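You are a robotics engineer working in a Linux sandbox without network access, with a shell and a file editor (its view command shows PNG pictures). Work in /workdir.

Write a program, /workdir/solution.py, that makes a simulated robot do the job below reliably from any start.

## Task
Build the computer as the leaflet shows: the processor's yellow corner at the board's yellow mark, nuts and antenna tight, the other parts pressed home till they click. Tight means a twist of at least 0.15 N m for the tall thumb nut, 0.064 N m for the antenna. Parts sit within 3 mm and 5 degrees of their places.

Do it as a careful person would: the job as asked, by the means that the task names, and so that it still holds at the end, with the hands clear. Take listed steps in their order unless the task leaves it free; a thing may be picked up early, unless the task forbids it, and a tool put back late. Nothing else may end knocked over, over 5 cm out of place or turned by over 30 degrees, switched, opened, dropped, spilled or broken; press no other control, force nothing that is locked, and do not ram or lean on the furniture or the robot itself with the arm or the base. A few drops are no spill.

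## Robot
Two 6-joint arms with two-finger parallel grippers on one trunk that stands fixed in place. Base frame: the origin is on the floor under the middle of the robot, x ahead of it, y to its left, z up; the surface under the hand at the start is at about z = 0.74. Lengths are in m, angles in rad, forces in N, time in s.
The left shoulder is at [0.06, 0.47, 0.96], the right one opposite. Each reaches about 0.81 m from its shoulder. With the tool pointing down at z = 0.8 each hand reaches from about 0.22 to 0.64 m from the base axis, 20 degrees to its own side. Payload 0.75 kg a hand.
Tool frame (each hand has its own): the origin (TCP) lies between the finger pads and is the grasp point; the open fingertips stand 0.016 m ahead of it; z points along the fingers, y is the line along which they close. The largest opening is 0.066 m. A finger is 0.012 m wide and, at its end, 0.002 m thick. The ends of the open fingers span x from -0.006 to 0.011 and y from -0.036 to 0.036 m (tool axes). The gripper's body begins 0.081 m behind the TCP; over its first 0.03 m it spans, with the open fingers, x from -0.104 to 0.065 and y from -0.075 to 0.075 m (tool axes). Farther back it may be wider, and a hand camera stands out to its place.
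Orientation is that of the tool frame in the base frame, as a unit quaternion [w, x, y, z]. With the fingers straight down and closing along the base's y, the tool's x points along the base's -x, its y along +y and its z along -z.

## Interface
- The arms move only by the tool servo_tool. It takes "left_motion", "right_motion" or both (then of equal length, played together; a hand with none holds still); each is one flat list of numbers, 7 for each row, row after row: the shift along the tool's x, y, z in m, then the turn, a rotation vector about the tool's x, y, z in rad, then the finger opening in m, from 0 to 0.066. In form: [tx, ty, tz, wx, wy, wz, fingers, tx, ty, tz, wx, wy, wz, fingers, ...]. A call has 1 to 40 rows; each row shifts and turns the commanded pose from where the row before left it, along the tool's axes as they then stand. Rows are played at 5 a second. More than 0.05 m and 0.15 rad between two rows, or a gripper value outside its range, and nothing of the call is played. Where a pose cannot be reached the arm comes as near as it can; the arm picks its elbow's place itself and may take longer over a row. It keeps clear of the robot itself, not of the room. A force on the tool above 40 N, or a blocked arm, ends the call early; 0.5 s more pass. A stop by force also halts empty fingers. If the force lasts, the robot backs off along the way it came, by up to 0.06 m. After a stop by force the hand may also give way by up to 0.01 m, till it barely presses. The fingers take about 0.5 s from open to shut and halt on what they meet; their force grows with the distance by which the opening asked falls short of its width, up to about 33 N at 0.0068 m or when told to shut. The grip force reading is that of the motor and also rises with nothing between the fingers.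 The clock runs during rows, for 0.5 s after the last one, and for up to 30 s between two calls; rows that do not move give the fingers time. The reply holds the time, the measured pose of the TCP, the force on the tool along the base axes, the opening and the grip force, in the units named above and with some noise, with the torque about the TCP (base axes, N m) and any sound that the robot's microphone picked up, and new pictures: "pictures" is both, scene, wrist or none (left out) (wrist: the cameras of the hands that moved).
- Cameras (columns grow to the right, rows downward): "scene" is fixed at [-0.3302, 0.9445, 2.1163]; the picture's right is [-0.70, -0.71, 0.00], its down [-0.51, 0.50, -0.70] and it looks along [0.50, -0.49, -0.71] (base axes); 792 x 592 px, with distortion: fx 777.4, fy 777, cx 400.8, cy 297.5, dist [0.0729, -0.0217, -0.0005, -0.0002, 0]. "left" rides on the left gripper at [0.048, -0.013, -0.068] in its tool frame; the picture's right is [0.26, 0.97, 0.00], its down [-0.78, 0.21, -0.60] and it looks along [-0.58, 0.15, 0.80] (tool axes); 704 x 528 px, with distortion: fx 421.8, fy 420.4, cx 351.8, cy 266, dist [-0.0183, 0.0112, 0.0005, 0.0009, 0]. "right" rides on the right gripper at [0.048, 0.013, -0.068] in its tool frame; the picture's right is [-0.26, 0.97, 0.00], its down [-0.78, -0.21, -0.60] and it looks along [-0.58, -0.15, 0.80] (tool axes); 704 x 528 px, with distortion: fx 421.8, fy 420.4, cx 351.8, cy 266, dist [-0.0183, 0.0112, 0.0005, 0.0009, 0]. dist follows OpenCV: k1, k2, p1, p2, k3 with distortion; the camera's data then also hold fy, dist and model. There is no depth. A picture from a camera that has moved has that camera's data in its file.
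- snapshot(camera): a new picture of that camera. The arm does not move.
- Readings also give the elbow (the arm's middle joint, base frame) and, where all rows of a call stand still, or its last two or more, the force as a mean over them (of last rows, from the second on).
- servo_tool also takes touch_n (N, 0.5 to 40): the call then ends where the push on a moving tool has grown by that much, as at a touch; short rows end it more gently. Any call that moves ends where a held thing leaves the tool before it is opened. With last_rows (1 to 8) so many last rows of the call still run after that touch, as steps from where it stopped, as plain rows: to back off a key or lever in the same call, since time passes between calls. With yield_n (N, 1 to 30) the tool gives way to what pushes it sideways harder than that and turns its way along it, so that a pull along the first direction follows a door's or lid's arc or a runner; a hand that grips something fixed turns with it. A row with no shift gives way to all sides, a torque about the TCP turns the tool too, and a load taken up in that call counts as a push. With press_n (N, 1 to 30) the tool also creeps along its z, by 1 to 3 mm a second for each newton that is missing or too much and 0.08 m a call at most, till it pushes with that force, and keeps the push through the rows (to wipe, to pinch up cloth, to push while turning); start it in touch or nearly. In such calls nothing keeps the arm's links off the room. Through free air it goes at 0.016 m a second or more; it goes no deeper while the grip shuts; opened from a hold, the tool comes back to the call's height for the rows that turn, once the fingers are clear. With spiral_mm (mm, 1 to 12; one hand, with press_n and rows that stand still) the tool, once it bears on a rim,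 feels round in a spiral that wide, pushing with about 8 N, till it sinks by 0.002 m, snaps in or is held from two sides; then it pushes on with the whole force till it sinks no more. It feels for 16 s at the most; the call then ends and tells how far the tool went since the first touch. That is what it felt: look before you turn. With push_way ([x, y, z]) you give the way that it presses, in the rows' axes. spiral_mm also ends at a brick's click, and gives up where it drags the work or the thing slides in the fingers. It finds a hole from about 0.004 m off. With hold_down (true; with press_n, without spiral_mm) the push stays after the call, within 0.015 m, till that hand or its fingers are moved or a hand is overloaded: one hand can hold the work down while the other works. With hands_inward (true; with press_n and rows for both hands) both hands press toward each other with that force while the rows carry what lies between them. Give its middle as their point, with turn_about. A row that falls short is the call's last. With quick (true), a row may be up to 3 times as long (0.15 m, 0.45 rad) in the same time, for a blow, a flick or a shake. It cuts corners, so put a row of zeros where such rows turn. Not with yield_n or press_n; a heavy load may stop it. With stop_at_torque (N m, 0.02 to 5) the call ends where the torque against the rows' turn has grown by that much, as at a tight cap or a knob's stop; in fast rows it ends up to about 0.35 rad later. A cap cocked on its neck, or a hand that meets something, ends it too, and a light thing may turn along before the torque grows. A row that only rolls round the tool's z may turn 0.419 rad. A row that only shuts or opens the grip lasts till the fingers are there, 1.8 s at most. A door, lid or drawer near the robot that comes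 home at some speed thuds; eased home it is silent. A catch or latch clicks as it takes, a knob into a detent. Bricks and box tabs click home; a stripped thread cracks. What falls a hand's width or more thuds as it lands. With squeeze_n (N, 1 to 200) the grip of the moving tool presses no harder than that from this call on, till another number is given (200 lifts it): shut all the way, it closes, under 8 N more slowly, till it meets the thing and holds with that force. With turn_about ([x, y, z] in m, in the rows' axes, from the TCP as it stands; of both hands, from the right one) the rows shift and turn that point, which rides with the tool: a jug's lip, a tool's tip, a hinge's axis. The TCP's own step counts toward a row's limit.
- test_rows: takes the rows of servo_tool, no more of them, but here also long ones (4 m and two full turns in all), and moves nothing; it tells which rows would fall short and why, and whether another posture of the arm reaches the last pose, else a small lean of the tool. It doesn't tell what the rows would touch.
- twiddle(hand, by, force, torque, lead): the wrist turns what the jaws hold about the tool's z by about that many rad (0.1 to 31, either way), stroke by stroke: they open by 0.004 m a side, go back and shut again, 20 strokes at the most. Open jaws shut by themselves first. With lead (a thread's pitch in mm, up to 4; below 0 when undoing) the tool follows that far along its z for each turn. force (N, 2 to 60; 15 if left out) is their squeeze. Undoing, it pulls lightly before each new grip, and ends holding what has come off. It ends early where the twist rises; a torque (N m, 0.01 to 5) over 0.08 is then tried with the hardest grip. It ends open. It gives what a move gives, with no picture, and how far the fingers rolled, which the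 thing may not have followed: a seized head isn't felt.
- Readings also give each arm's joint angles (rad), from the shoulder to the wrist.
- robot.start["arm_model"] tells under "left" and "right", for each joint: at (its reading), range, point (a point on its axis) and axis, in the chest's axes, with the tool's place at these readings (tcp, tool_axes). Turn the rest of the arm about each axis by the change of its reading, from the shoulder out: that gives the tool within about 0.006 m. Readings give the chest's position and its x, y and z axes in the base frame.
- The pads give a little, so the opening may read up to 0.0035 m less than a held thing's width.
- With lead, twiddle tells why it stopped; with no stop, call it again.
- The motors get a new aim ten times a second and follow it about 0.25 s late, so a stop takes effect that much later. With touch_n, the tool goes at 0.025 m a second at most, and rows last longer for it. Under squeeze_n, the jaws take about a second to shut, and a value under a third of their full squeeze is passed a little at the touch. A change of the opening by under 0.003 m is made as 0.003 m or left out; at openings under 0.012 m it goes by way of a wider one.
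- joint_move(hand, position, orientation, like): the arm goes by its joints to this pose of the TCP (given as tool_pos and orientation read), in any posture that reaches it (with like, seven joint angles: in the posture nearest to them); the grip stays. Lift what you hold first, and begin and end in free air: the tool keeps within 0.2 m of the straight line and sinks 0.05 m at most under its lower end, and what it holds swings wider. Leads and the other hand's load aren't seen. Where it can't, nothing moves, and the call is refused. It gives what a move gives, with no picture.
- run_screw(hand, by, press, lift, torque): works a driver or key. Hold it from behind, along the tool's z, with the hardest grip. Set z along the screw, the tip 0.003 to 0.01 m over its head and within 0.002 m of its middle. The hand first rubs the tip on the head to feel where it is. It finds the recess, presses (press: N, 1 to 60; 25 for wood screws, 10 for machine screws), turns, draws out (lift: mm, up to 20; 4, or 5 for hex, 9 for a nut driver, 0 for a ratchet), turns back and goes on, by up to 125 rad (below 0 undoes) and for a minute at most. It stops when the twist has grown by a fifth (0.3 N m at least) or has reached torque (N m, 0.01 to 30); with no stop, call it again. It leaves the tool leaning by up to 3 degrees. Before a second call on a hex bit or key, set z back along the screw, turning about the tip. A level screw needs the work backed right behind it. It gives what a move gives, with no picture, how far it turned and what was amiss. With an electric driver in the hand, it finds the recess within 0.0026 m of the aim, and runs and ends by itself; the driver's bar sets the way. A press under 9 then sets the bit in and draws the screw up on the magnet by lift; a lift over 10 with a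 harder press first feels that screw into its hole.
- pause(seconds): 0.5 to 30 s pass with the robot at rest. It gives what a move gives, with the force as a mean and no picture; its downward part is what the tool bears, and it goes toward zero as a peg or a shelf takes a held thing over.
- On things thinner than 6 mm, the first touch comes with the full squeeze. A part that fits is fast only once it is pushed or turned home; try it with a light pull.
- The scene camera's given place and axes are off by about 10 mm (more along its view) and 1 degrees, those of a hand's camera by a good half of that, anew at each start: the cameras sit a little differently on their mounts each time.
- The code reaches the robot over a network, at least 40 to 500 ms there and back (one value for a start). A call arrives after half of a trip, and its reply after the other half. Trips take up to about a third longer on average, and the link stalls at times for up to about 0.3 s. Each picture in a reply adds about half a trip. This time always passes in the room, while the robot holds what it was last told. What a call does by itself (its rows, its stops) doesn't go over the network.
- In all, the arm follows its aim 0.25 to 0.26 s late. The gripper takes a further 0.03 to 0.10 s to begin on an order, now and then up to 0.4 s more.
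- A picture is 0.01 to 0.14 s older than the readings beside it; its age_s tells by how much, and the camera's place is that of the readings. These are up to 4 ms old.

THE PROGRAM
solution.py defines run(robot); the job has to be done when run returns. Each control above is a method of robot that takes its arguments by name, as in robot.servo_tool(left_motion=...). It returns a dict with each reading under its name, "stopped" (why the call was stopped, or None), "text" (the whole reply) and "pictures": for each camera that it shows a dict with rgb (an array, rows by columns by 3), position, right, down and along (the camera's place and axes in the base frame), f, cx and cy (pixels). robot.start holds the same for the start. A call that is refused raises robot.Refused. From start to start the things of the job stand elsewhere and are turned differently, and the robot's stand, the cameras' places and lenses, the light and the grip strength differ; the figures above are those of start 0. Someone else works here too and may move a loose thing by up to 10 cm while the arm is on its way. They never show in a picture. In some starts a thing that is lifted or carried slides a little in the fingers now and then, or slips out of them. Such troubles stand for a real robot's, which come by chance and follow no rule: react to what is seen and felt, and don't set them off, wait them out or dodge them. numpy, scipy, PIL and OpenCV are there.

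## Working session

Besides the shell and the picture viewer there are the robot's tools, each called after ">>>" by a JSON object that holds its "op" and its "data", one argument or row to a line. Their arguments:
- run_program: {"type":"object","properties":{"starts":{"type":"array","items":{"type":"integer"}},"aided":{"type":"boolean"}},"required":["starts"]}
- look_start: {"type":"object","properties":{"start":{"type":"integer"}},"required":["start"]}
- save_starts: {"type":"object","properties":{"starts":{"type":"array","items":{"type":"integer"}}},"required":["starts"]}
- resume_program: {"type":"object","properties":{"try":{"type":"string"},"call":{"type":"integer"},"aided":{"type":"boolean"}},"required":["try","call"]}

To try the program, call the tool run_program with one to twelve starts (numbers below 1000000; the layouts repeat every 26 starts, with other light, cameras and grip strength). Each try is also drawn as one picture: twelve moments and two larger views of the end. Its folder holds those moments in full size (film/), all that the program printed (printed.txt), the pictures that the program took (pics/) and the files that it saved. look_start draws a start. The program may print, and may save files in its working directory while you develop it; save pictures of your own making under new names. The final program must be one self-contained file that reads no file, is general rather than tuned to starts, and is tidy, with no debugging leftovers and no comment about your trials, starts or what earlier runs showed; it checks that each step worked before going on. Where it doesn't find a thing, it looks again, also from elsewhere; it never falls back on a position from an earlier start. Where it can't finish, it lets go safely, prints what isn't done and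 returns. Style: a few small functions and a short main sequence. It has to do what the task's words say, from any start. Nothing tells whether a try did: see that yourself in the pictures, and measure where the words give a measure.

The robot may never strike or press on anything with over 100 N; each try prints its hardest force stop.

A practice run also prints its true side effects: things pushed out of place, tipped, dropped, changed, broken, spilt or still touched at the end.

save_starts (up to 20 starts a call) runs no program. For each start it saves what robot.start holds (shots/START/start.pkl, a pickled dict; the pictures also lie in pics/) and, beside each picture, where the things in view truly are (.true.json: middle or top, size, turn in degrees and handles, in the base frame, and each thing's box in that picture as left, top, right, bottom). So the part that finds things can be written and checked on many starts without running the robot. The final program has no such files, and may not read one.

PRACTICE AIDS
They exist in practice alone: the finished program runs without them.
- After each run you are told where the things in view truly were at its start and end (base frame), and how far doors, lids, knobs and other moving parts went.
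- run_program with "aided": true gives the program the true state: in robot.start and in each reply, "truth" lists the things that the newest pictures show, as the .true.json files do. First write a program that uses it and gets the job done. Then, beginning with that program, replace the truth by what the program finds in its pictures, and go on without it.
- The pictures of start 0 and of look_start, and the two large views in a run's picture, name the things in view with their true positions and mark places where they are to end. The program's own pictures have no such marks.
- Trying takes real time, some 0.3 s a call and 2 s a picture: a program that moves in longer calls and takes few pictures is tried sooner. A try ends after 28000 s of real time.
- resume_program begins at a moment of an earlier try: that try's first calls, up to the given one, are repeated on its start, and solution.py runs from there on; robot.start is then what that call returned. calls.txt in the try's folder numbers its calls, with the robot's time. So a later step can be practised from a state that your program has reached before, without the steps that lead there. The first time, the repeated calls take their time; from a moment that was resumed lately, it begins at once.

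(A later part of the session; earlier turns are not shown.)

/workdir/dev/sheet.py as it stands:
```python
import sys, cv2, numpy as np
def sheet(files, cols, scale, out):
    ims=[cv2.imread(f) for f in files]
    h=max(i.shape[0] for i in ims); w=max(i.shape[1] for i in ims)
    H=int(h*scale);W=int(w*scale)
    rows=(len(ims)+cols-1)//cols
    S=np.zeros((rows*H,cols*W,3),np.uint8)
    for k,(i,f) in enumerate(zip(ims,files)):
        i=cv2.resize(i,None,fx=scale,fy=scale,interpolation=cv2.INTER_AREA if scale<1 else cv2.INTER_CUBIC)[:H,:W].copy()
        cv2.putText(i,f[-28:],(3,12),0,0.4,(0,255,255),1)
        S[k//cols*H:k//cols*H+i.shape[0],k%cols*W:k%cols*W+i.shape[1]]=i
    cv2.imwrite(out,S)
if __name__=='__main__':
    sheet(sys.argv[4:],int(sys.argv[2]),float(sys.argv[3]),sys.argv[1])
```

```bash
cd /workdir; ls -R runs/004_start0 | head -70; cut -c1-260 runs/004_start0/printed.txt; cat runs/004_start0/calls.txt | cut -c1-200; cd runs/004_start0/pics; python3 /workdir/dev/sheet.py /workdir/dev/s.png 2 1 $(ls *left.png | sed -n 2,5p)
```

```text
runs/004_start0:
calls.txt
film
film.png
log.pkl
pics
printed.txt
solution.py

runs/004_start0/film:
00_0s.png
01_0s.png
02_7s.png
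03_7s.png
04_14s.png
05_14s.png
06_20s.png
07_20s.png
08_26s.png
09_26s.png
10_29s.png
11_29s.png

runs/004_start0/pics:
000_left.json
000_left.png
000_right.json
000_right.png
000_scene.json
000_scene.png
002_left.json
002_left.png
003_left.json
003_left.png
005_left.json
005_left.png
006_left.json
006_left.png
007_left.json
007_left.png
009_left.json
009_left.png
010_left.json
010_left.png
011_left.json
011_left.png
013_left.json
013_left.png
014_left.json
014_left.png
015_left.json
015_left.png
017_left.json
017_left.png
[{'name': 'processor', 'centre': [0.683, 0.276, 0.759], 'size': [0.04, 0.04, 0.006], 'yaw': -75.0, 'tilt': 0, 'foot_top_z': [0.756, 0.762]}, {'name': 'cooler', 'centre': [0.758, 0.378, 0.754], 'size': [0.056, 0.112, 0.028], 'yaw': -78.0, 'tilt': 0, 'foot_top_z
['Refused', 'start']
right cmd [ 0.35 -0.35  1.  ] err [ 0.4  1.6 -2.7] rot [-0.1146  0.8021  0.1146] f [10.4  4.9  2.1] None 2.0
left cmd [0.68 0.12 0.98] err [-101.2   22.1    2.2] rot [ 0.1367  8.4482 -0.0871] f [-6.7  4.7  0. ] None 4.3
left cmd [0.68 0.12 0.88] err [-116.1   25.9  -16.7] rot [ 1.2825 10.0527  0.0492] f [ 18.1 -12.7  -1.5] None 6.6
left cmd [0.68 0.   0.98] err [-109.7   99.7  -58.5] rot [0.0871 8.5616 0.1368] f [-8.2  7.4 -0.2] None 8.5
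left cmd [0.68 0.   0.88] err [-127.6  105.4  -81.4] rot [1.5061 9.8253 0.0988] f [ 20.3 -15.5  -4.4] None 10.6
clock: 10.6
left_tool_pos: [0.5524, 0.1054, 0.7986]
left_orientation: [0.132, 0.002, 0.991, 0.013]
left_ft_force: [20.3, -15.5, -4.4]
left_mean force: [20.07, -16.48, -4.25]
left_torque: [0.18, 0.28, 0.06]
left_finger_gap: 0.0661
left_finger_force: 0.0
left_joint angles: [0.698, 1.007, 0.0, 0.827, -0.206, 1.126, 0.766]
left_elbow: [0.2788, 0.2871, 1.07]
right_tool_pos: [0.3496, -0.3502, 0.9969]
right_orientation: [-0.007, 0.001, 1.0, 0.0]
right_ft_force: [6.4, 3.5, -0.2]
right_mean force: [6.65, 3.1, 0.58]
right_torque: [-0.14, 0.09, -0.01]
right_finger_gap: 0.0661
right_finger_force: 0.0
right_joint angles: [0.389, -0.119, 0.0, 1.918, 0.005, 1.354, 0.389]
right_elbow: [0.0821, -0.461, 1.2649]
left joints allow a turn about the tool's z of: [3.84, -2.269]
chest position: [-0.0001, -0.0, 0.96]
chest axes: [[1.0, 0.0, 0.0], [0.0, 1.0, 0.0], [0.0, 0.0, 1.0]]
[{'name': 'processor', 'centre': [0.683, 0.276, 0.759], 'size': [0.04, 0.04, 0.006], 'yaw': -75.0, 'tilt': 0, 'foot_top_z': [0.756, 0.762]}, {'name': 'cooler', 'centre': [0.758, 0.378, 0.754], 'size': [0.056, 0.112, 0.028], 'yaw': -78.0, 'tilt': 0, 'foot_top_z
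left cmd [0.5  0.12 0.9 ] err [-120.3   99.8  -44.7] rot [0.7465 9.0789 0.187 ] f [12.4 -7.9 -4.7] None 13.6
left cmd [0.5 0.  0.9] err [-119.2  101.2  -29.2] rot [-0.0871  7.6304  0.1367] f [-15.7  13.8   0. ] None 15.7
left cmd [0.6 0.  0.9] err [-173.1   96.8  -17.2] rot [-1.0571  6.2137 -0.0005] f [-13.1   8.8   8.7] None 17.3
left cmd [0.6  0.12 0.9 ] err [-178.8   98.8  -53.3] rot [0.7221 9.6942 0.0751] f [16.6 -9.2 -3.8] None 19.6
left cmd [0.5  0.12 0.83] err [-185.6  101.   -32.3] rot [0.6882 8.9467 0.1147] f [ 8.5 -7.6 -6. ] None 22.0
left cmd [ 0.5  -0.04  0.83] err [-181.2  102.3  -21.1] rot [-0.1147  7.5672  0.    ] f [-8.6 12.7  2.1] None 24.4
left cmd [ 0.6  -0.04  0.83] err [-186.6   98.6  -36.1] rot [-0.1146  7.7958  0.1146] f [-15.   14.7   2. ] None 26.5
left cmd [0.6  0.08 0.83] err [-189.3  102.3  -52.3] rot [0.9174 9.4034 0.1147] f [12.8 -9.6 -6.3] None 28.6
clock: 28.6
left_tool_pos: [0.4107, 0.1823, 0.7777]
left_orientation: [-0.082, -0.001, 0.997, 0.008]
left_ft_force: [12.8, -9.6, -6.3]
left_mean force: [11.33, -8.8, -5.09]
left_torque: [0.14, 0.33, 0.0]
left_finger_gap: 0.0661
left_finger_force: 0.0
left_joint angles: [0.649, 0.7, 0.0, 1.499, 0.098, 1.087, 0.599]
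left_elbow: [0.2499, 0.3259, 1.1509]
right_tool_pos: [0.349, -0.3504, 0.9978]
right_orientation: [-0.005, 0.001, 1.0, 0.001]
right_ft_force: [3.2, 1.2, -0.5]
right_mean force: [3.75, 1.55, -0.82]
right_torque: [-0.04, 0.02, -0.02]
right_finger_gap: 0.0661
right_finger_force: 0.0
right_joint angles: [0.389, -0.124, 0.0, 1.922, 0.005, 1.353, 0.389]
right_elbow: [0.081, -0.4619, 1.2651]
left joints allow a turn about the tool's z of: [3.665, -2.443]
chest position: [-0.0001, -0.0, 0.96]
chest axes: [[1.0, 0.0, 0.0], [0.0, 1.0, 0.0], [0.0, 0.0, 1.0]]
[{'name': 'processor', 'centre': [0.683, 0.276, 0.759], 'size': [0.04, 0.04, 0.006], 'yaw': -75.0, 'tilt': 0, 'foot_top_z': [0.756, 0.762]}, {'name': 'cooler', 'centre': [0.758, 0.378, 0.754], 'size': [0.056, 0.112, 0.028], 'yaw': -78.0, 'tilt': 0, 'foot_top_z
1 2.0 s servo_tool
2 4.3 s servo_tool
3 6.6 s servo_tool
4 8.5 s servo_tool
5 10.6 s servo_tool
6 13.6 s servo_tool
7 15.7 s servo_tool
8 17.3 s servo_tool
9 19.6 s servo_tool
10 22.0 s servo_tool
11 24.4 s servo_tool
12 26.5 s servo_tool
13 28.6 s servo_tool
```

View /workdir/dev/s.png

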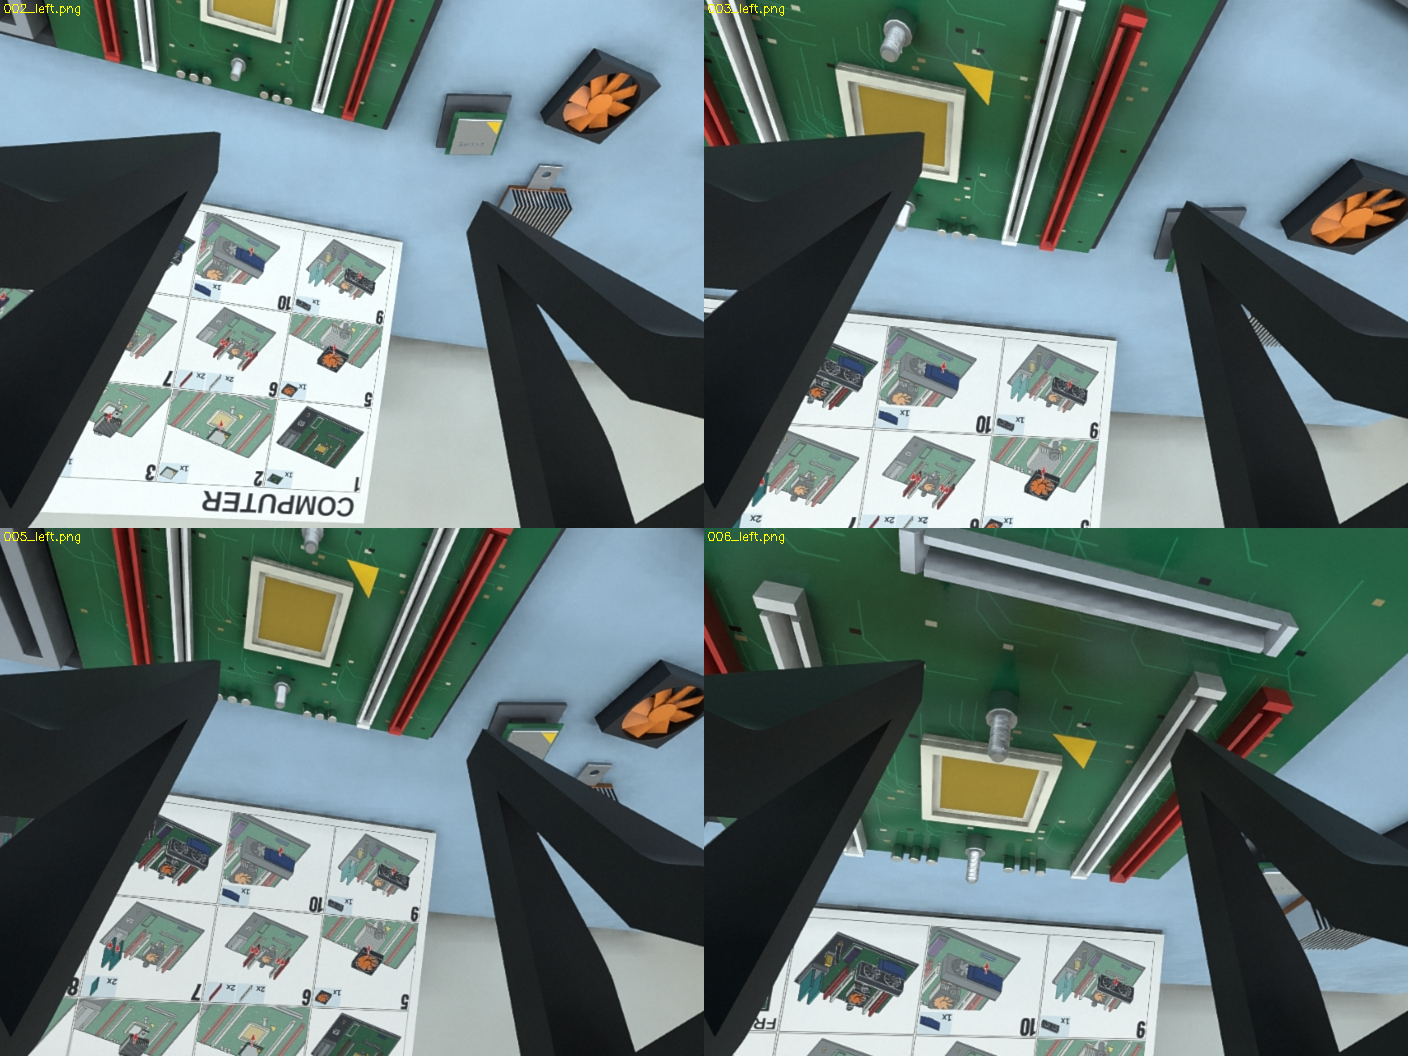

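```bash
cd /workdir; python3 - <<'E'
import cv2,numpy as np
a=cv2.imread('runs/004_start0/pics/002_left.png')[200:528,0:420][::-1,::-1]
b=cv2.imread('runs/004_start0/pics/006_left.png')[370:528,20:470][::-1,::-1]
a=cv2.resize(a,None,fx=3,fy=3,interpolation=cv2.INTER_LANCZOS4);b=cv2.resize(b,None,fx=3,fy=3,interpolation=cv2.INTER_LANCZOS4)
S=np.zeros((a.shape[0]+b.shape[0],1350,3),np.uint8);S[:a.shape[0],:a.shape[1]]=a;S[a.shape[0]:]=b
cv2.imwrite('dev/s.png',S)
E
cd runs/004_start0/pics; python3 /workdir/dev/sheet.py /workdir/dev/s2.png 2 1 009_left.png 010_left.png 015_left.png 017_left.png
```

```text
(no output)
```

View /workdir/dev/s.png

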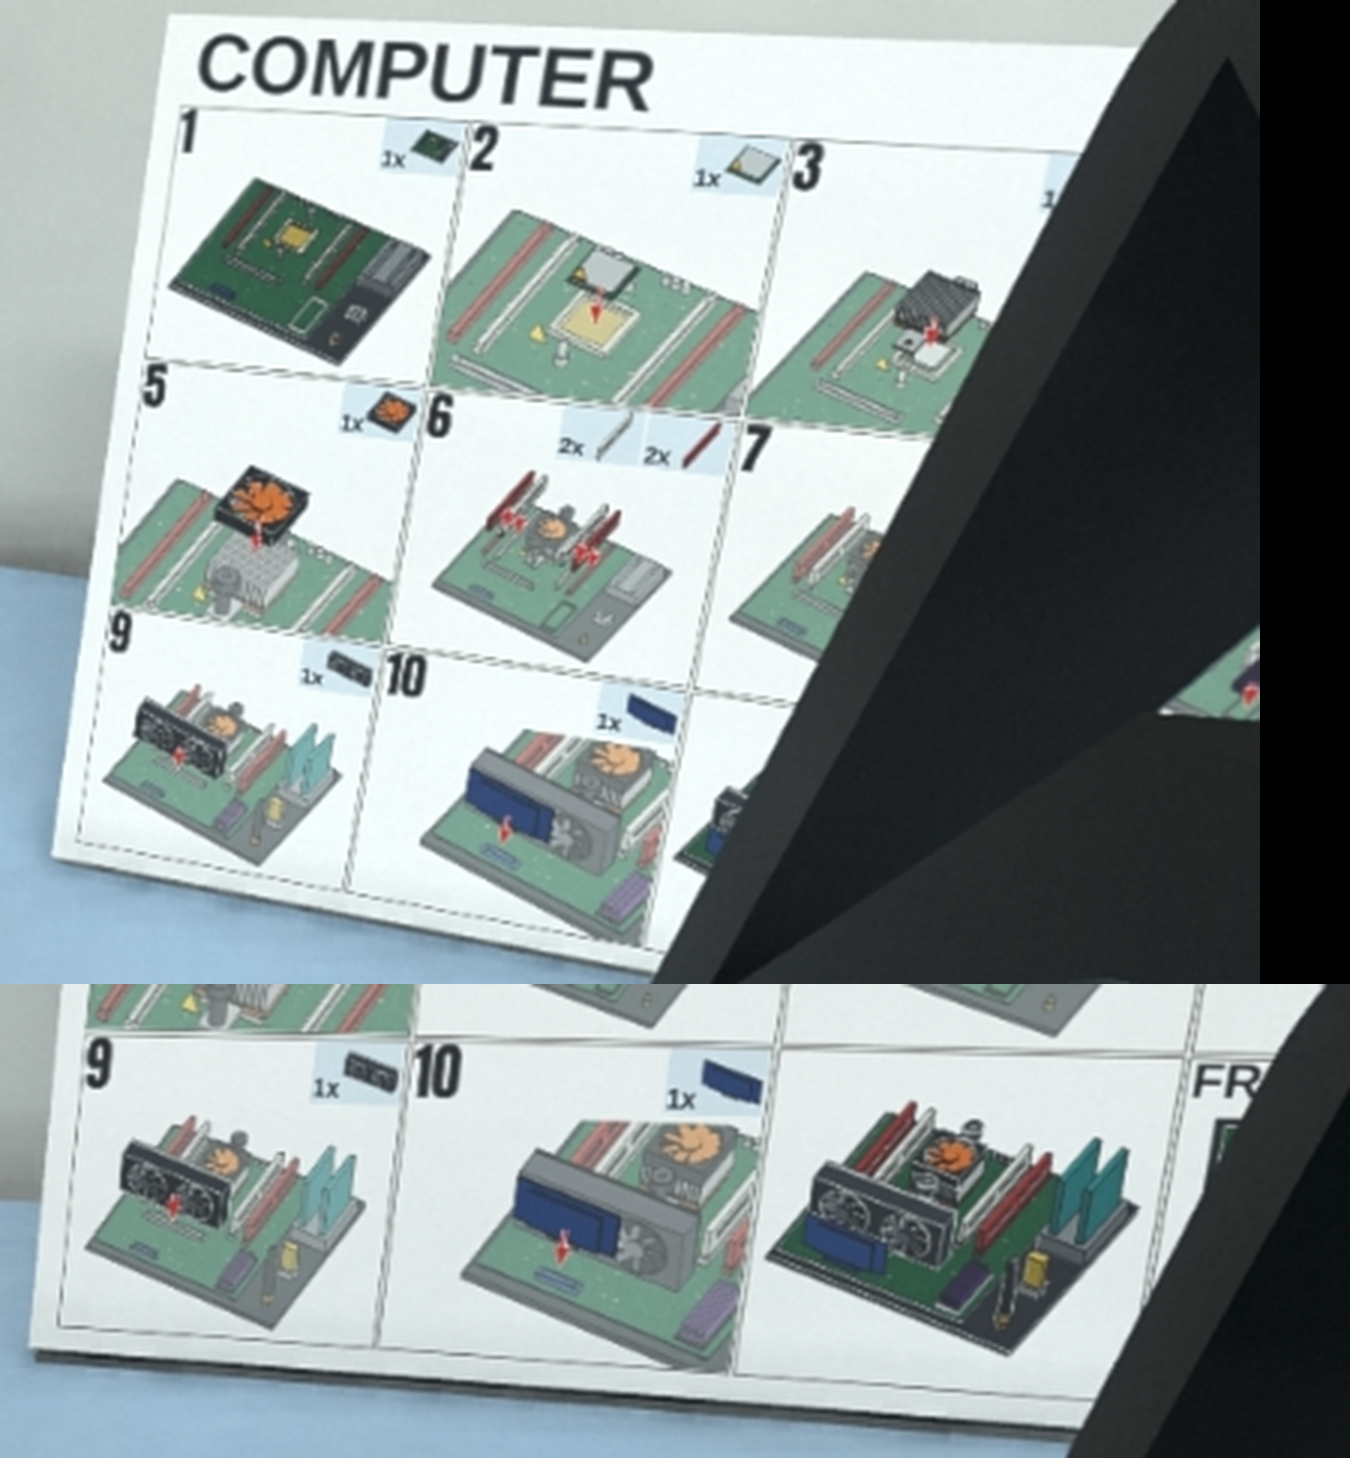

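View /workdir/dev/s2.png

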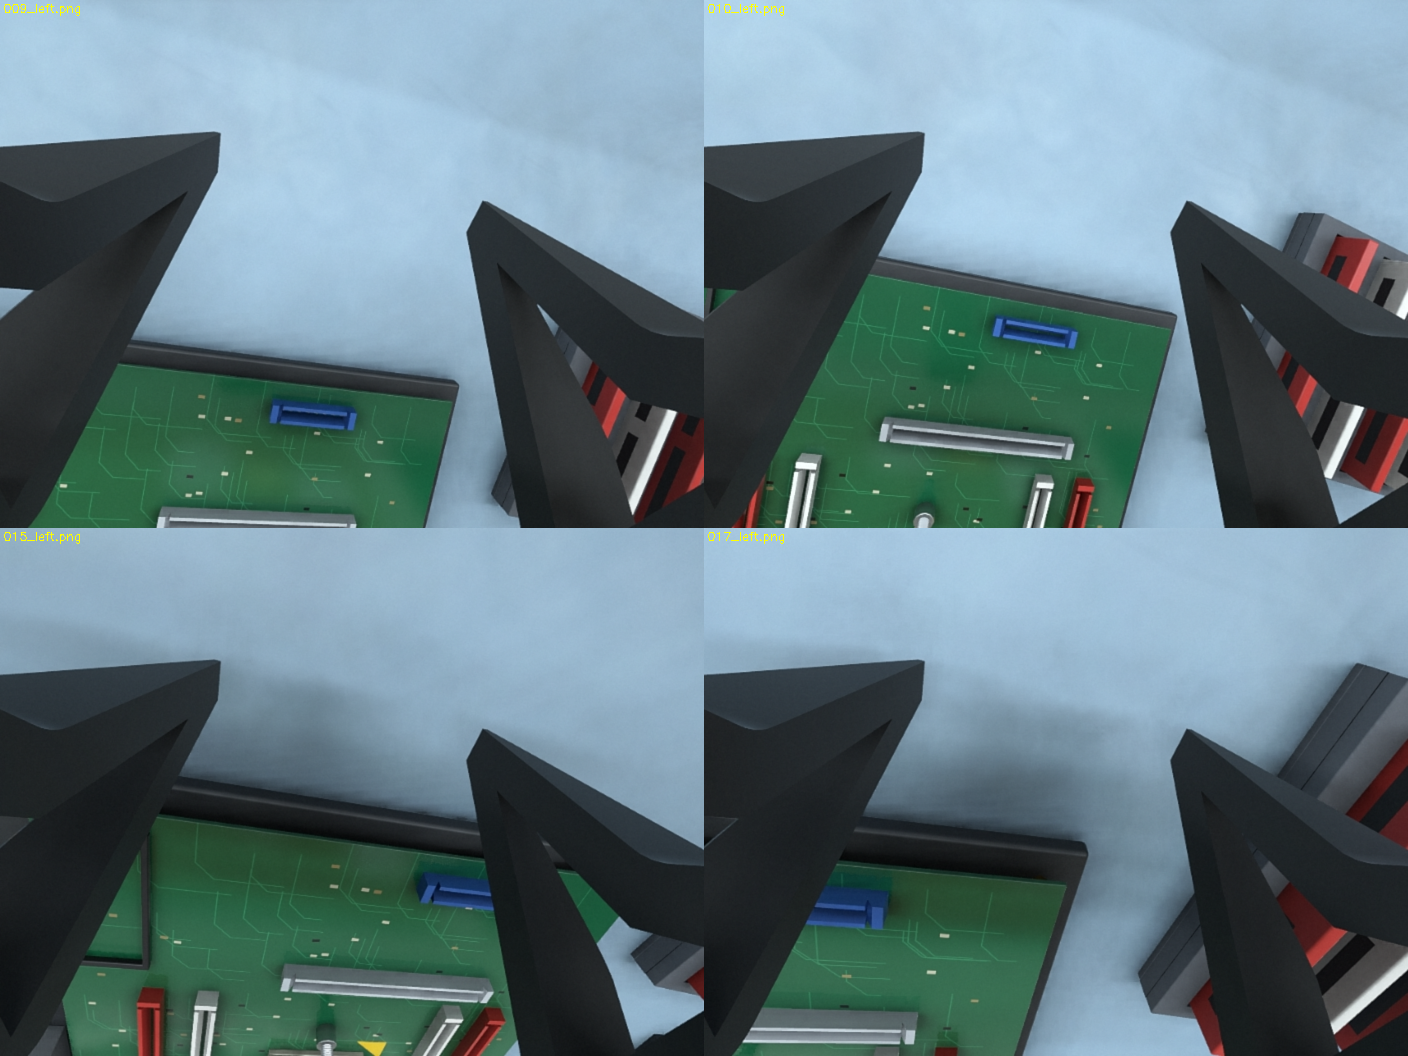

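```bash
cd /workdir; cat > dev/kin.py <<'E'
import numpy as np
from scipy.spatial.transform import Rotation as Rot
def rot(v): return Rot.from_rotvec(v).as_matrix()
def rvec(R): return Rot.from_matrix(R).as_rotvec()
def Rx(a): c,s=np.cos(a),np.sin(a); return np.array([[1,0,0],[0,c,-s],[0,s,c]])
def Ry(a): c,s=np.cos(a),np.sin(a); return np.array([[c,0,s],[0,1,0],[-s,0,c]])
def Rz(a): c,s=np.cos(a),np.sin(a); return np.array([[c,-s,0],[s,c,0],[0,0,1]])
def pose(R=np.eye(3),p=(0,0,0)):
    T=np.eye(4);T[:3,:3]=R;T[:3,3]=p;return T
def inv(T): return pose(T[:3,:3].T,-T[:3,:3].T@T[:3,3])
def q2R(q): return Rot.from_quat([q[1],q[2],q[3],q[0]]).as_matrix()
D=np.pi/180
SH={'left':np.array([.06,.47,.96]),'right':np.array([.06,-.47,.96])}
UP=np.array([0.05955,0,0.3]);FORE=0.3;HAND=0.2
L1=np.linalg.norm(UP);A1=np.arctan2(UP[0],UP[2])
TOOL=Ry(np.pi/2)
def fk(side,q):
    R=Rz(q[0])@Ry(q[1]);p=SH[side]+R@UP
    R=R@Ry(q[2]-np.pi/2);p=p+R[:,0]*FORE
    R=R@Rx(q[3])@Ry(q[4])@Rx(q[5])
    return pose(R@TOOL,p+R[:,0]*HAND)
def ik(side,T):
    w=T[:3,3]-HAND*T[:3,2]-SH[side];d=np.linalg.norm(w)
    if d>L1+FORE: return None
    q0=np.arctan2(w[1],w[0])
    bend=np.arccos((d*d-L1*L1-FORE*FORE)/(2*L1*FORE))
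    q1=np.arctan2(np.hypot(w[0],w[1]),w[2])-np.arctan2(FORE*np.sin(bend),L1+FORE*np.cos(bend))-A1
    q2=bend+A1
    M=(Rz(q0)@Ry(q1+q2-np.pi/2)).T@T[:3,:3]@TOOL.T
    return np.array([q0,q1,q2,np.arctan2(M[1,0],-M[2,0]),np.arccos(np.clip(M[0,0],-1,1)),np.arctan2(M[0,1],M[0,2])])
def reading(r,side): return pose(q2R(r[side+'_orientation']),r[side+'_tool_pos'])
E
python3 - <<'E'
import sys;sys.path.insert(0,'dev')
from kin import *
import pickle
np.set_printoptions(precision=4,suppress=True,linewidth=160)
L=pickle.load(open('runs/004_start0/log.pkl','rb'))
for r in L[1:]:
    for s in ('left',):
        q=np.array(r[s+'_joint angles'])[[0,1,3,4,5,6]]
        T=reading(r,s);print(s,q,ik(s,T), np.linalg.norm(T[:3,3]-HAND*T[:3,2]-SH[s]))
s='right';r=L[-1];print(r[s+'_joint angles'],ik(s,reading(r,s)))
a=[]
for k in range(26):
    d=pickle.load(open(f'shots/{k}/start.pkl','rb'))
    for s in ('left','right'):
        m=d['arm_model'][s];P=np.array(m['point'])
        a.append([np.linalg.norm(P[3]-P[1]),np.linalg.norm(P[5]-P[3]),np.linalg.norm(np.array(m['tcp'])-P[5]),*np.abs(P[1])])
print(np.mean(a,0),np.std(a,0),L1)
print([ (k,v) for k,v in L[-1].items() if k not in('text','truth','pictures')])
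E
```

```text
left [0.73  0.227 1.532 0.    1.395 0.726] [-0.7281  0.2261  1.5328 -0.0008  1.3926 -0.726 ] 0.4754813883774443
left [0.73  0.227 1.531 0.    1.395 0.726] [-0.7288  0.227   1.5313  0.0007  1.3946 -0.727 ] 0.47576189567883054
left [ 0.618  0.988  0.25  -0.168  1.665  0.579] [-0.6179  0.9866  0.2511  0.168   1.6659 -0.5799] 0.6056232082854924
left [ 0.628  0.85   0.913 -0.183  1.187  0.675] [-0.6279  0.8484  0.9143  0.1832  1.1845 -0.6765] 0.5672010255133968
left [ 0.686  1.08   0.274 -0.183  1.564  0.668] [-0.6851  1.0933  0.2476  0.1818  1.5773 -0.6655] 0.6056509693632575
left [ 0.698  1.007  0.827 -0.206  1.126  0.766] [-0.6987  1.0056  0.831   0.2096  1.125  -0.7682] 0.57556824899678
left [0.529 0.672 1.374 0.278 1.628 0.473] [-0.5286  0.6708  1.3744 -0.2782  1.6273 -0.4747] 0.5037010230733204
left [0.71  0.899 0.878 0.372 1.801 0.716] [-0.7098  0.8965  0.881  -0.3711  1.7987 -0.716 ] 0.5706665697265161
left [0.667 1.192 0.251 0.398 2.098 0.792] None 0.6058679075448771
left [0.49  0.819 1.131 0.265 1.74  0.464] [-0.4898  0.8172  1.1317 -0.2655  1.7394 -0.465 ] 0.5407533800041433
left [0.723 0.407 1.972 0.122 0.892 0.642] [-0.7219  0.4057  1.9731 -0.121   0.8917 -0.6418] 0.382018574796575
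left [0.96  0.686 1.4   0.122 1.134 0.904] [-0.96    0.6851  1.3996 -0.1206  1.1341 -0.9047] 0.4994210881736214
left [0.824 0.934 0.972 0.105 1.328 0.796] [-0.8238  0.9344  0.9703 -0.1042  1.3293 -0.7962] 0.5610066306942367
left [0.649 0.7   1.499 0.098 1.087 0.599] [-0.649   0.6987  1.5007 -0.0976  1.0849 -0.5992] 0.48145667796876274
[0.389, -0.124, 0.0, 1.922, 0.005, 1.353, 0.389] [ 0.3888 -0.1236  1.9206  0.0058  1.3532  0.3895]
[0.3059 0.3    0.1997 0.06   0.47   0.    ] [0. 0. 0. 0. 0. 0.] 0.30585323686369575
[('stopped', None), ('clock', 28.6), ('left_tool_pos', [0.4107, 0.1823, 0.7777]), ('left_orientation', [-0.082, -0.001, 0.997, 0.008]), ('left_ft_force', [12.8, -9.6, -6.3]), ('left_mean force', [11.33, -8.8, -5.09]), ('left_torque', [0.14, 0.33, 0.0]), ('left_finger_gap', 0.0661), ('left_finger_force', 0.0), ('left_joint angles', [0.649, 0.7, 0.0, 1.499, 0.098, 1.087, 0.599]), ('left_elbow', [0.2499, 0.3259, 1.1509]), ('right_tool_pos', [0.349, -0.3504, 0.9978]), ('right_orientation', [-0.005, 0.001, 1.0, 0.001]), ('right_ft_force', [3.2, 1.2, -0.5]), ('right_mean force', [3.75, 1.55, -0.82]), ('right_torque', [-0.04, 0.02, -0.02]), ('right_finger_gap', 0.0661), ('right_finger_force', 0.0), ('right_joint angles', [0.389, -0.124, 0.0, 1.922, 0.005, 1.353, 0.389]), ('right_elbow', [0.081, -0.4619, 1.2651]), ("left joints allow a turn about the tool's z of", [3.665, -2.443]), ('chest position', [-0.0001, -0.0, 0.96]), ('chest axes', [[1.0, 0.0, 0.0], [0.0, 1.0, 0.0], [0.0, 0.0, 1.0]])]
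```

```bash
cd /workdir; sed -i 's/HAND=0.2/HAND=0.1997/' dev/kin.py; cat > dev/cam.py <<'E'
import json,cv2,numpy as np
from kin import *
np.set_printoptions(precision=4,suppress=True,linewidth=170)
def load(f):
    j=json.load(open(f.replace('.png','.json')));j['rgb']=cv2.imread(f)[...,::-1].copy();return j
def camT(j):
    R=np.array([j['right'],j['down'],j['along']]).T;U,_,V=np.linalg.svd(R);return pose(U@V,j['position'])
def K(j): return np.array([[j['f'],0,j['cx']],[0,j['fy'],j['cy']],[0,0,1]])
def hit(j,uv,z,T=None):
    T=camT(j) if T is None else T
    n=cv2.undistortPoints(np.array(uv,float).reshape(-1,1,2),K(j),np.array(j['dist'],float)).reshape(-1,2)
    d=np.c_[n,np.ones(len(n))]@T[:3,:3].T
    return T[:3,3]+d*((z-T[2,3])/d[:,2])[:,None]
E
cd dev; python3 - <<'E'
from cam import *
j=load('../runs/004_start0/pics/005_left.png')
print(hit(j,[(298,84),(282,168),(430,210),(396,205),(365,198)],0.757))
j=load('../runs/004_start0/pics/010_left.png')
print(hit(j,[(472,315),(332,333),(272,440)],0.757))
j=load('../start0/pics/000_right.png')
print(hit(j,[(412,196),(447,227),(453,282),(462,345),(516,230),(531,320)],0.757))
import pickle
for s in (0,1,2,3):
  d=pickle.load(open(f'../shots/{s}/start.pkl','rb'))
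  for side in ('left','right'): print(inv(reading(d,side))@camT(d['pictures'][side]))
E
```

```text
[[0.635  0.0738 0.757 ]
 [0.6964 0.0724 0.757 ]
 [0.7019 0.1783 0.757 ]
 [0.7048 0.1541 0.757 ]
 [0.7052 0.1316 0.757 ]]
[[0.4504 0.1814 0.757 ]
 [0.4738 0.1116 0.757 ]
 [0.5345 0.0935 0.757 ]]
[[ 0.4543 -0.1026  0.757 ]
 [ 0.4916 -0.0783  0.757 ]
 [ 0.5546 -0.0806  0.757 ]
 [ 0.6447 -0.0815  0.757 ]
 [ 0.5097 -0.0202  0.757 ]
 [ 0.6246 -0.0089  0.757 ]]
[[ 0.2557 -0.7762 -0.5763  0.0466]
 [ 0.9668  0.2047  0.1532 -0.0125]
 [-0.0009 -0.5963  0.8028 -0.0672]
 [ 0.      0.      0.      1.    ]]
[[-0.2584 -0.7761 -0.5753  0.0475]
 [ 0.966  -0.2068 -0.1549  0.0114]
 [ 0.0013 -0.5958  0.8032 -0.0688]
 [ 0.      0.      0.      1.    ]]
[[ 0.2564 -0.7754 -0.5771  0.0472]
 [ 0.9666  0.205   0.154  -0.0136]
 [-0.0011 -0.5973  0.802  -0.0672]
 [ 0.      0.      0.      1.    ]]
[[-0.257  -0.7748 -0.5776  0.0486]
 [ 0.9664 -0.2052 -0.1547  0.0129]
 [ 0.0013 -0.598   0.8015 -0.0687]
 [ 0.      0.      0.      1.    ]]
[[ 0.2564 -0.7764 -0.5757  0.0471]
 [ 0.9666  0.2053  0.1535 -0.0131]
 [-0.001  -0.5958  0.8031 -0.0673]
 [ 0.      0.      0.      1.    ]]
[[-0.2575 -0.7755 -0.5765  0.0485]
 [ 0.9663 -0.2066 -0.1536  0.0125]
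 [-0.     -0.5966  0.8025 -0.0684]
 [ 0.      0.      0.      1.    ]]
[[ 0.2563 -0.7767 -0.5754  0.0479]
 [ 0.9666  0.2062  0.1522 -0.012 ]
 [ 0.0004 -0.5952  0.8036 -0.0672]
 [ 0.      0.      0.      1.    ]]
[[-0.2568 -0.7768 -0.5749  0.0463]
 [ 0.9665 -0.2061 -0.1532  0.0128]
 [ 0.0005 -0.595   0.8037 -0.0688]
 [ 0.      0.      0.      1.    ]]
```

```bash
cd /workdir; cat > dev/base1.py <<'E'
import pickle
np.set_printoptions(precision=4,suppress=True,linewidth=160)
LOG=[]
CAM={'left':pose(np.array([[0.2563,-0.7764,-0.5757],[0.9666,0.2053,0.1535],[0,-0.5958,0.8031]]),(0.0475,-0.0127,-0.068))}
CAM['right']=pose(np.diag([1,-1,1])@CAM['left'][:3,:3]@np.diag([-1,1,1]),(0.0475,0.0127,-0.068))
def tool(az,tilt,roll=0):
    "z leans by tilt toward azimuth az; roll 0: camera on the low side"
    return Rz(az*D)@Ry(-tilt*D)@np.diag([-1.,1,-1])@Rz(roll*D)
class Arm:
    def __init__(s,robot,side):
        s.robot=robot;s.side=side;s.gap=0.066;s.upd(robot.start);s.C=s.T.copy();s.qc=ik(side,s.C)
    def upd(s,r):
        s.r=r;s.T=reading(r,s.side);s.f=np.array(r[s.side+'_ft_force'])
    def play(s,Ts,hold=0,tag=None,**k):
        rows=[]
        for T in Ts:
            d=inv(s.C)@T;rows.append([*d[:3,3],*rvec(d[:3,:3]),s.gap]);s.C=T
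        rows+=[[0,0,0,0,0,0,s.gap]]*hold
        while rows:
            part,rows=rows[:40],rows[40:]
            r=s.robot.servo_tool(**{s.side+'_motion':[float(x) for row in part for x in row]},**({} if rows else k))
            if r['stopped']: print('STOP',r['stopped']);break
        s.upd(r);LOG.append(dict(side=s.side,C=s.C.copy(),r=r,tag=tag));return r
    def goq(s,q,n=None,**k):
        if n is None:
          for n in range(1,200):
            Ts=[fk(s.side,s.qc+(q-s.qc)*i/n) for i in range(n+1)]
            if all(np.linalg.norm(a[:3,3]-b[:3,3])<.04 and np.linalg.norm(rvec(a[:3,:3].T@b[:3,:3]))<.14 for a,b in zip(Ts,Ts[1:])):break
        Ts=[fk(s.side,s.qc+(q-s.qc)*i/n) for i in range(n+1)]
        s.qc=q.copy();return s.play(Ts[1:],**k)
    def go(s,T,**k):
        q=ik(s.side,T)
        if q is None or q[2]<0.3 or abs(q[5])>3.0 or q[4]>2.15: print('unreachable',T[:3,3],q);return None
        r=s.goq(q,**k)
        print(s.side,T[:3,3],'q',q,'err',(s.T[:3,3]-T[:3,3])*1000,'rot',rvec(s.T[:3,:3]@T[:3,:3].T)/D,r['stopped'],r['clock'])
        return r
    def view(s,target,dist,R,**k):
        c=R@CAM[s.side][:3,:3]
        T=pose(c,np.array(target)-dist*c[:,2])@inv(CAM[s.side])
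        return s.go(T,pictures='wrist',hold=2,**k)
def save():
    pickle.dump(LOG,open('log.pkl','wb'))
E
cat dev/kin.py dev/base1.py > solution.py; cat >> solution.py <<'E'
def run(robot):
    L=Arm(robot,'left');R=Arm(robot,'right')
    print(robot.test_rows(left_motion=[0,0,0.01,0,0,0,0.066]))
    print(robot.test_rows(left_motion=[-0.4,0,0.1,0,0,0,0.066]))
    R.go(pose(tool(20,0),(0.35,-0.4,1.0)))
    for tgt,dist,t in [((0.6,0.07,.75),.3,(-35,5,-30)),((0.6,0.07,.75),.22,(-35,10,0)),((0.635,0.07,.75),.16,(-35,20,-20)),((0.635,0.13,.75),.16,(-35,15,40)),
        ((0.6,0.13,.75),.15,(-35,20,90)),((0.57,0.07,.75),.3,(-40,45,150)),((0.635,0.07,.75),.2,(-35,50,150)),((0.6,0.13,.76),.15,(-35,40,150)),((0.53,0.1,.76),.15,(-40,35,150)),((0.47,0.11,.76),.14,(-40,30,150)),
        ((0.5,0.1,.76),.2,(-40,20,70)),((0.5,0.1,.76),.15,(-40,0,-30)),((0.5,0.1,.76),.15,(-40,10,-90)),((0.6,0.1,.76),.18,(-40,25,-90))]:
        L.view(tgt,dist,tool(*t),tag='board')
    L.go(pose(tool(-20,0),(0.35,0.4,1.0)))
    for tgt,dist,t in [((0.57,-0.03,.75),.3,(35,5,30)),((0.57,-0.03,.75),.22,(35,10,0)),((0.63,-0.08,.77),.2,(35,15,20)),((0.55,-0.08,.75),.16,(35,5,30)),((0.5,-0.05,.75),.15,(35,0,-30)),
        ((0.55,-0.05,.75),.18,(35,20,-90)),((0.55,-0.03,.75),.3,(40,45,-150)),((0.63,-0.08,.77),.18,(35,50,-150)),((0.55,-0.08,.76),.14,(35,35,-150)),((0.5,-0.04,.76),.15,(40,35,-150)),((0.55,-0.06,.76),.2,(40,25,90))]:
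        R.view(tgt,dist,tool(*t),tag='board')
    R.go(pose(tool(35,5),(0.45,-0.2,1.0)))
    for tgt,dist,t in [((0.85,-0.03,.85),.3,(30,30,15)),((0.85,-0.03,.85),.22,(30,45,20))]:
        R.view(tgt,dist,tool(*t),tag='leaflet')
    save()
E
cat > dev/dry.py <<'E'
import sys,pickle,runpy,os
class Rob:
    def __init__(s): s.start=pickle.load(open('/workdir/shots/%s/start.pkl'%(sys.argv[1] if len(sys.argv)>1 else 0),'rb'))
    def __getattr__(s,n): return lambda **k: s.start if n!='test_rows' else 0
os.chdir('/tmp');runpy.run_path('/workdir/solution.py')['run'](Rob())
E
python3 dev/dry.py | sed 's/err.*//'
```

```text
0
0
right [ 0.35 -0.4   1.  ] q [ 0.2368 -0.1773  1.9703 -0.      1.3486 -0.1122] 
left [0.4603 0.0562 0.9143] q [-0.8081  0.8138  0.7888  0.0178  1.4543 -0.7221] 
left [0.5086 0.1083 0.8433] q [-0.6832  0.7907  1.0804  0.0152  1.0968 -0.0771] 
left [0.5738 0.0807 0.7939] q [-0.6531  1.0299  0.8173  0.0188  0.9464 -0.3987] 
left [0.6004 0.1782 0.7976] q [-0.4848  0.9486  0.9478 -0.0381  0.9852  0.8421] 
left [0.5997 0.1777 0.7958] q [-0.4822  0.8896  1.0901 -0.0602  0.8154  1.7331] 
unreachable [0.5848 0.1769 0.9372] [-0.4517  0.4706  1.5193 -0.442   0.4173 -3.0853]
unreachable [0.6313 0.1328 0.8476] [-0.5096  0.7835  1.3291 -0.4618  0.1767  3.1281]
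left [0.6065 0.16   0.8185] q [-0.4914  0.7606  1.3919 -0.2619  0.3037  2.9544] 
left [0.5431 0.126  0.8193] q [-0.5995  0.6766  1.5119 -0.1684  0.3485  2.8526] 
left [0.4846 0.1292 0.8106] q [-0.6711  0.5854  1.6871 -0.0421  0.3455  2.6768] 
left [0.4839 0.1885 0.8334] q [-0.5691  0.5006  1.6876 -0.0764  0.6076  1.4069] 
left [0.4599 0.0966 0.8125] q [-0.7513  0.8505  1.0635  0.0007  1.2283 -0.5765] 
left [0.4758 0.0696 0.8135] q [-0.7708  0.8359  1.099   0.0143  1.0336 -1.6501] 
left [0.5494 0.0691 0.8357] q [-0.6843  0.8488  1.0507 -0.0084  0.8068 -1.5529] 
left [0.35 0.4  1.  ] q [-0.2368 -0.1773  1.9703  0.      1.3486  0.1122] 
right [ 0.4303 -0.0162  0.9143] q [ 0.8949  0.8806  0.6631 -0.025   1.515   0.808 ] 
right [ 0.4786 -0.0683  0.8433] q [ 0.7748  0.8082  1.0472 -0.0326  1.1146  0.175 ] 
right [ 0.542  -0.0928  0.8446] q [ 0.6692  0.8757  0.9267 -0.018   1.0784  0.4131] 
right [ 0.5003 -0.0751  0.8074] q [ 0.735   0.9832  0.8244 -0.012   1.2482  0.6507] 
right [ 0.4743 -0.0809  0.8025] q [ 0.7544  0.958   0.8886 -0.001   1.2949 -0.3804] 
right [ 0.5493 -0.119   0.8169] q [ 0.6238  0.8103  1.1691 -0.0064  0.8123 -1.5547] 
right [ 0.5648 -0.1369  0.9372] q [ 0.5481  0.4756  1.5109  0.2846  0.3891 -2.9844] 
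unreachable [ 0.6271 -0.132   0.8508] [ 0.5151  0.7675  1.3482  0.4486  0.1718 -3.1116]
right [ 0.5593 -0.1029  0.8103] q [ 0.6389  0.7692  1.3651 -0.0399  0.3962 -2.555 ] 
right [ 0.5131 -0.066   0.8193] q [ 0.7349  0.715   1.4368 -0.0552  0.3792 -2.5333] 
right [ 0.489  -0.0229  0.8515] q [ 0.823   0.7776  1.1309 -0.0728  0.802   1.7355] 
right [ 0.45 -0.2   1.  ] q [ 0.6053  0.3462  1.3015  0.0005  1.4066 -0.0056] 
unreachable [ 0.6586 -0.066   0.9436] None
unreachable [ 0.7189 -0.0516  0.8793] None
```

```bash
cd /workdir; python3 - <<'E'
s=open('solution.py').read()
s=s.replace("(-40,45,150)","(-40,35,140)").replace("(-35,50,150)","(-35,38,140)").replace("(35,50,-150)","(35,38,-140)")
s=s.replace("[((0.85,-0.03,.85),.3,(30,30,15)),((0.85,-0.03,.85),.22,(30,45,20))]","[((0.85,-0.03,.83),.36,(30,35,15)),((0.85,-0.03,.83),.3,(30,45,20))]")
s=s.replace("    save()\n","""    R.go(pose(tool(20,0),(0.4,-0.3,1.0)))
    for tgt,dist,t in [((0.68,-0.275,.78),.28,(10,10,10)),((0.68,-0.275,.78),.2,(10,30,90)),((0.68,-0.275,.78),.2,(10,30,-90)),((0.69,-0.275,.78),.22,(10,35,140)),((0.66,-0.275,.78),.2,(10,30,0)),
        ((0.565,-0.177,.8),.2,(30,5,0)),((0.565,-0.177,.8),.2,(30,10,90)),((0.565,-0.177,.8),.22,(30,25,-140)),
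        ((0.535,-0.275,.75),.16,(20,0,-20)),((0.535,-0.275,.75),.15,(20,5,-120)),((0.535,-0.275,.75),.15,(20,30,150)),
        ((0.34,-0.19,.78),.19,(30,0,0)),((0.34,-0.19,.78),.19,(30,0,90)),((0.34,-0.19,.78),.19,(30,0,-90)),((0.34,-0.19,.78),.2,(30,25,-150))]:
        R.view(tgt,dist,tool(*t),tag='rparts')
    R.go(pose(tool(20,0),(0.35,-0.4,1.0)))
    for tgt,dist,t in [((0.69,0.33,.75),.25,(-10,15,0)),((0.683,0.276,.755),.14,(-15,20,0)),((0.683,0.276,.755),.15,(-15,35,140)),((0.683,0.276,.755),.15,(-15,25,-80)),
        ((0.758,0.378,.755),.17,(-10,30,0)),((0.758,0.378,.755),.17,(-10,42,80)),((0.758,0.378,.755),.17,(-10,42,140)),((0.758,0.378,.755),.17,(-10,42,-70)),
        ((0.634,0.353,.75),.14,(-10,10,0)),((0.634,0.353,.75),.15,(-10,30,150)),((0.634,0.353,.75),.15,(-10,10,-80)),
        ((0.465,0.34,.76),.22,(-10,0,0)),((0.465,0.34,.76),.2,(-10,0,90)),((0.465,0.34,.76),.2,(-10,0,-90)),((0.465,0.34,.76),.22,(-10,30,150)),
        ((0.45,0.477,.76),.13,(0,15,0)),((0.45,0.477,.76),.13,(0,30,150))]:
        L.view(tgt,dist,tool(*t),tag='lparts')
    save()
""")
open('solution.py','w').write(s)
E
python3 dev/dry.py | sed 's/err.*//; s/q \[.*//' | tail -42 | tr '\n' ' '
```

```text
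right [ 0.5648 -0.1369  0.9372]  right [ 0.6402 -0.1308  0.8509]  right [ 0.5593 -0.1029  0.8103]  right [ 0.5131 -0.066   0.8193]  right [ 0.489  -0.0229  0.8515]  right [ 0.45 -0.2   1.  ]  right [ 0.5973 -0.0808  0.9289]  right [ 0.642  -0.0645  0.8771]  right [ 0.4 -0.3  1. ]  right [ 0.5411 -0.2492  0.916 ]  right [ 0.6379 -0.2137  0.8692]  right [ 0.6308 -0.3524  0.8512]  right [ 0.6824 -0.241   0.9116]  right [ 0.5536 -0.2756  0.8264]  right [ 0.4907 -0.1992  0.8864]  right [ 0.5325 -0.1176  0.8943]  right [ 0.5957 -0.2366  0.9184]  right [ 0.4932 -0.2947  0.8105]  right [ 0.5539 -0.3094  0.8032]  right [ 0.5383 -0.2626  0.8148]  right [ 0.2782 -0.2067  0.8646]  right [ 0.3233 -0.1282  0.8646]  right [ 0.3567 -0.2518  0.8646]  right [ 0.3697 -0.2298  0.8849]  right [ 0.35 -0.4   1.  ]  left [0.56   0.3269 0.8533]  left [0.636  0.2796 0.7854]  left [0.6808 0.3106 0.8113]  left [0.6541 0.2423 0.804 ]  left [0.679  0.3784 0.7892]  left [0.705  0.4354 0.7913]  left [0.7422 0.424  0.826 ]  left [0.7004 0.3355 0.8028]  left [0.5928 0.3514 0.788 ]  left [0.6374 0.3812 0.8097]  left [0.6213 0.3146 0.8023]  left [0.3834 0.3331 0.8687]  left [0.4591 0.4097 0.8526]  left [0.4709 0.2703 0.8526]  left [0.471  0.3976 0.8832]  left [0.4141 0.4698 0.7881]  left [0.4492 0.4969 0.8016]  
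```

```bash
cd /workdir; sed -i 's/,.19,(30,0/,.225,(30,0/g; s/.17,(-10,42,80)/.2,(-10,42,80)/; s/.17,(-10,42,-70)/.19,(-10,42,-70)/; s/.17,(-10,30,0)/.19,(-10,30,0)/; s/(0.45,0.477,.76),.13/(0.45,0.477,.76),.15/g; s/((0.683,0.276,.755),.14/((0.683,0.276,.755),.15/' solution.py; python3 dev/dry.py | grep unre
```

```text
(no output)
```

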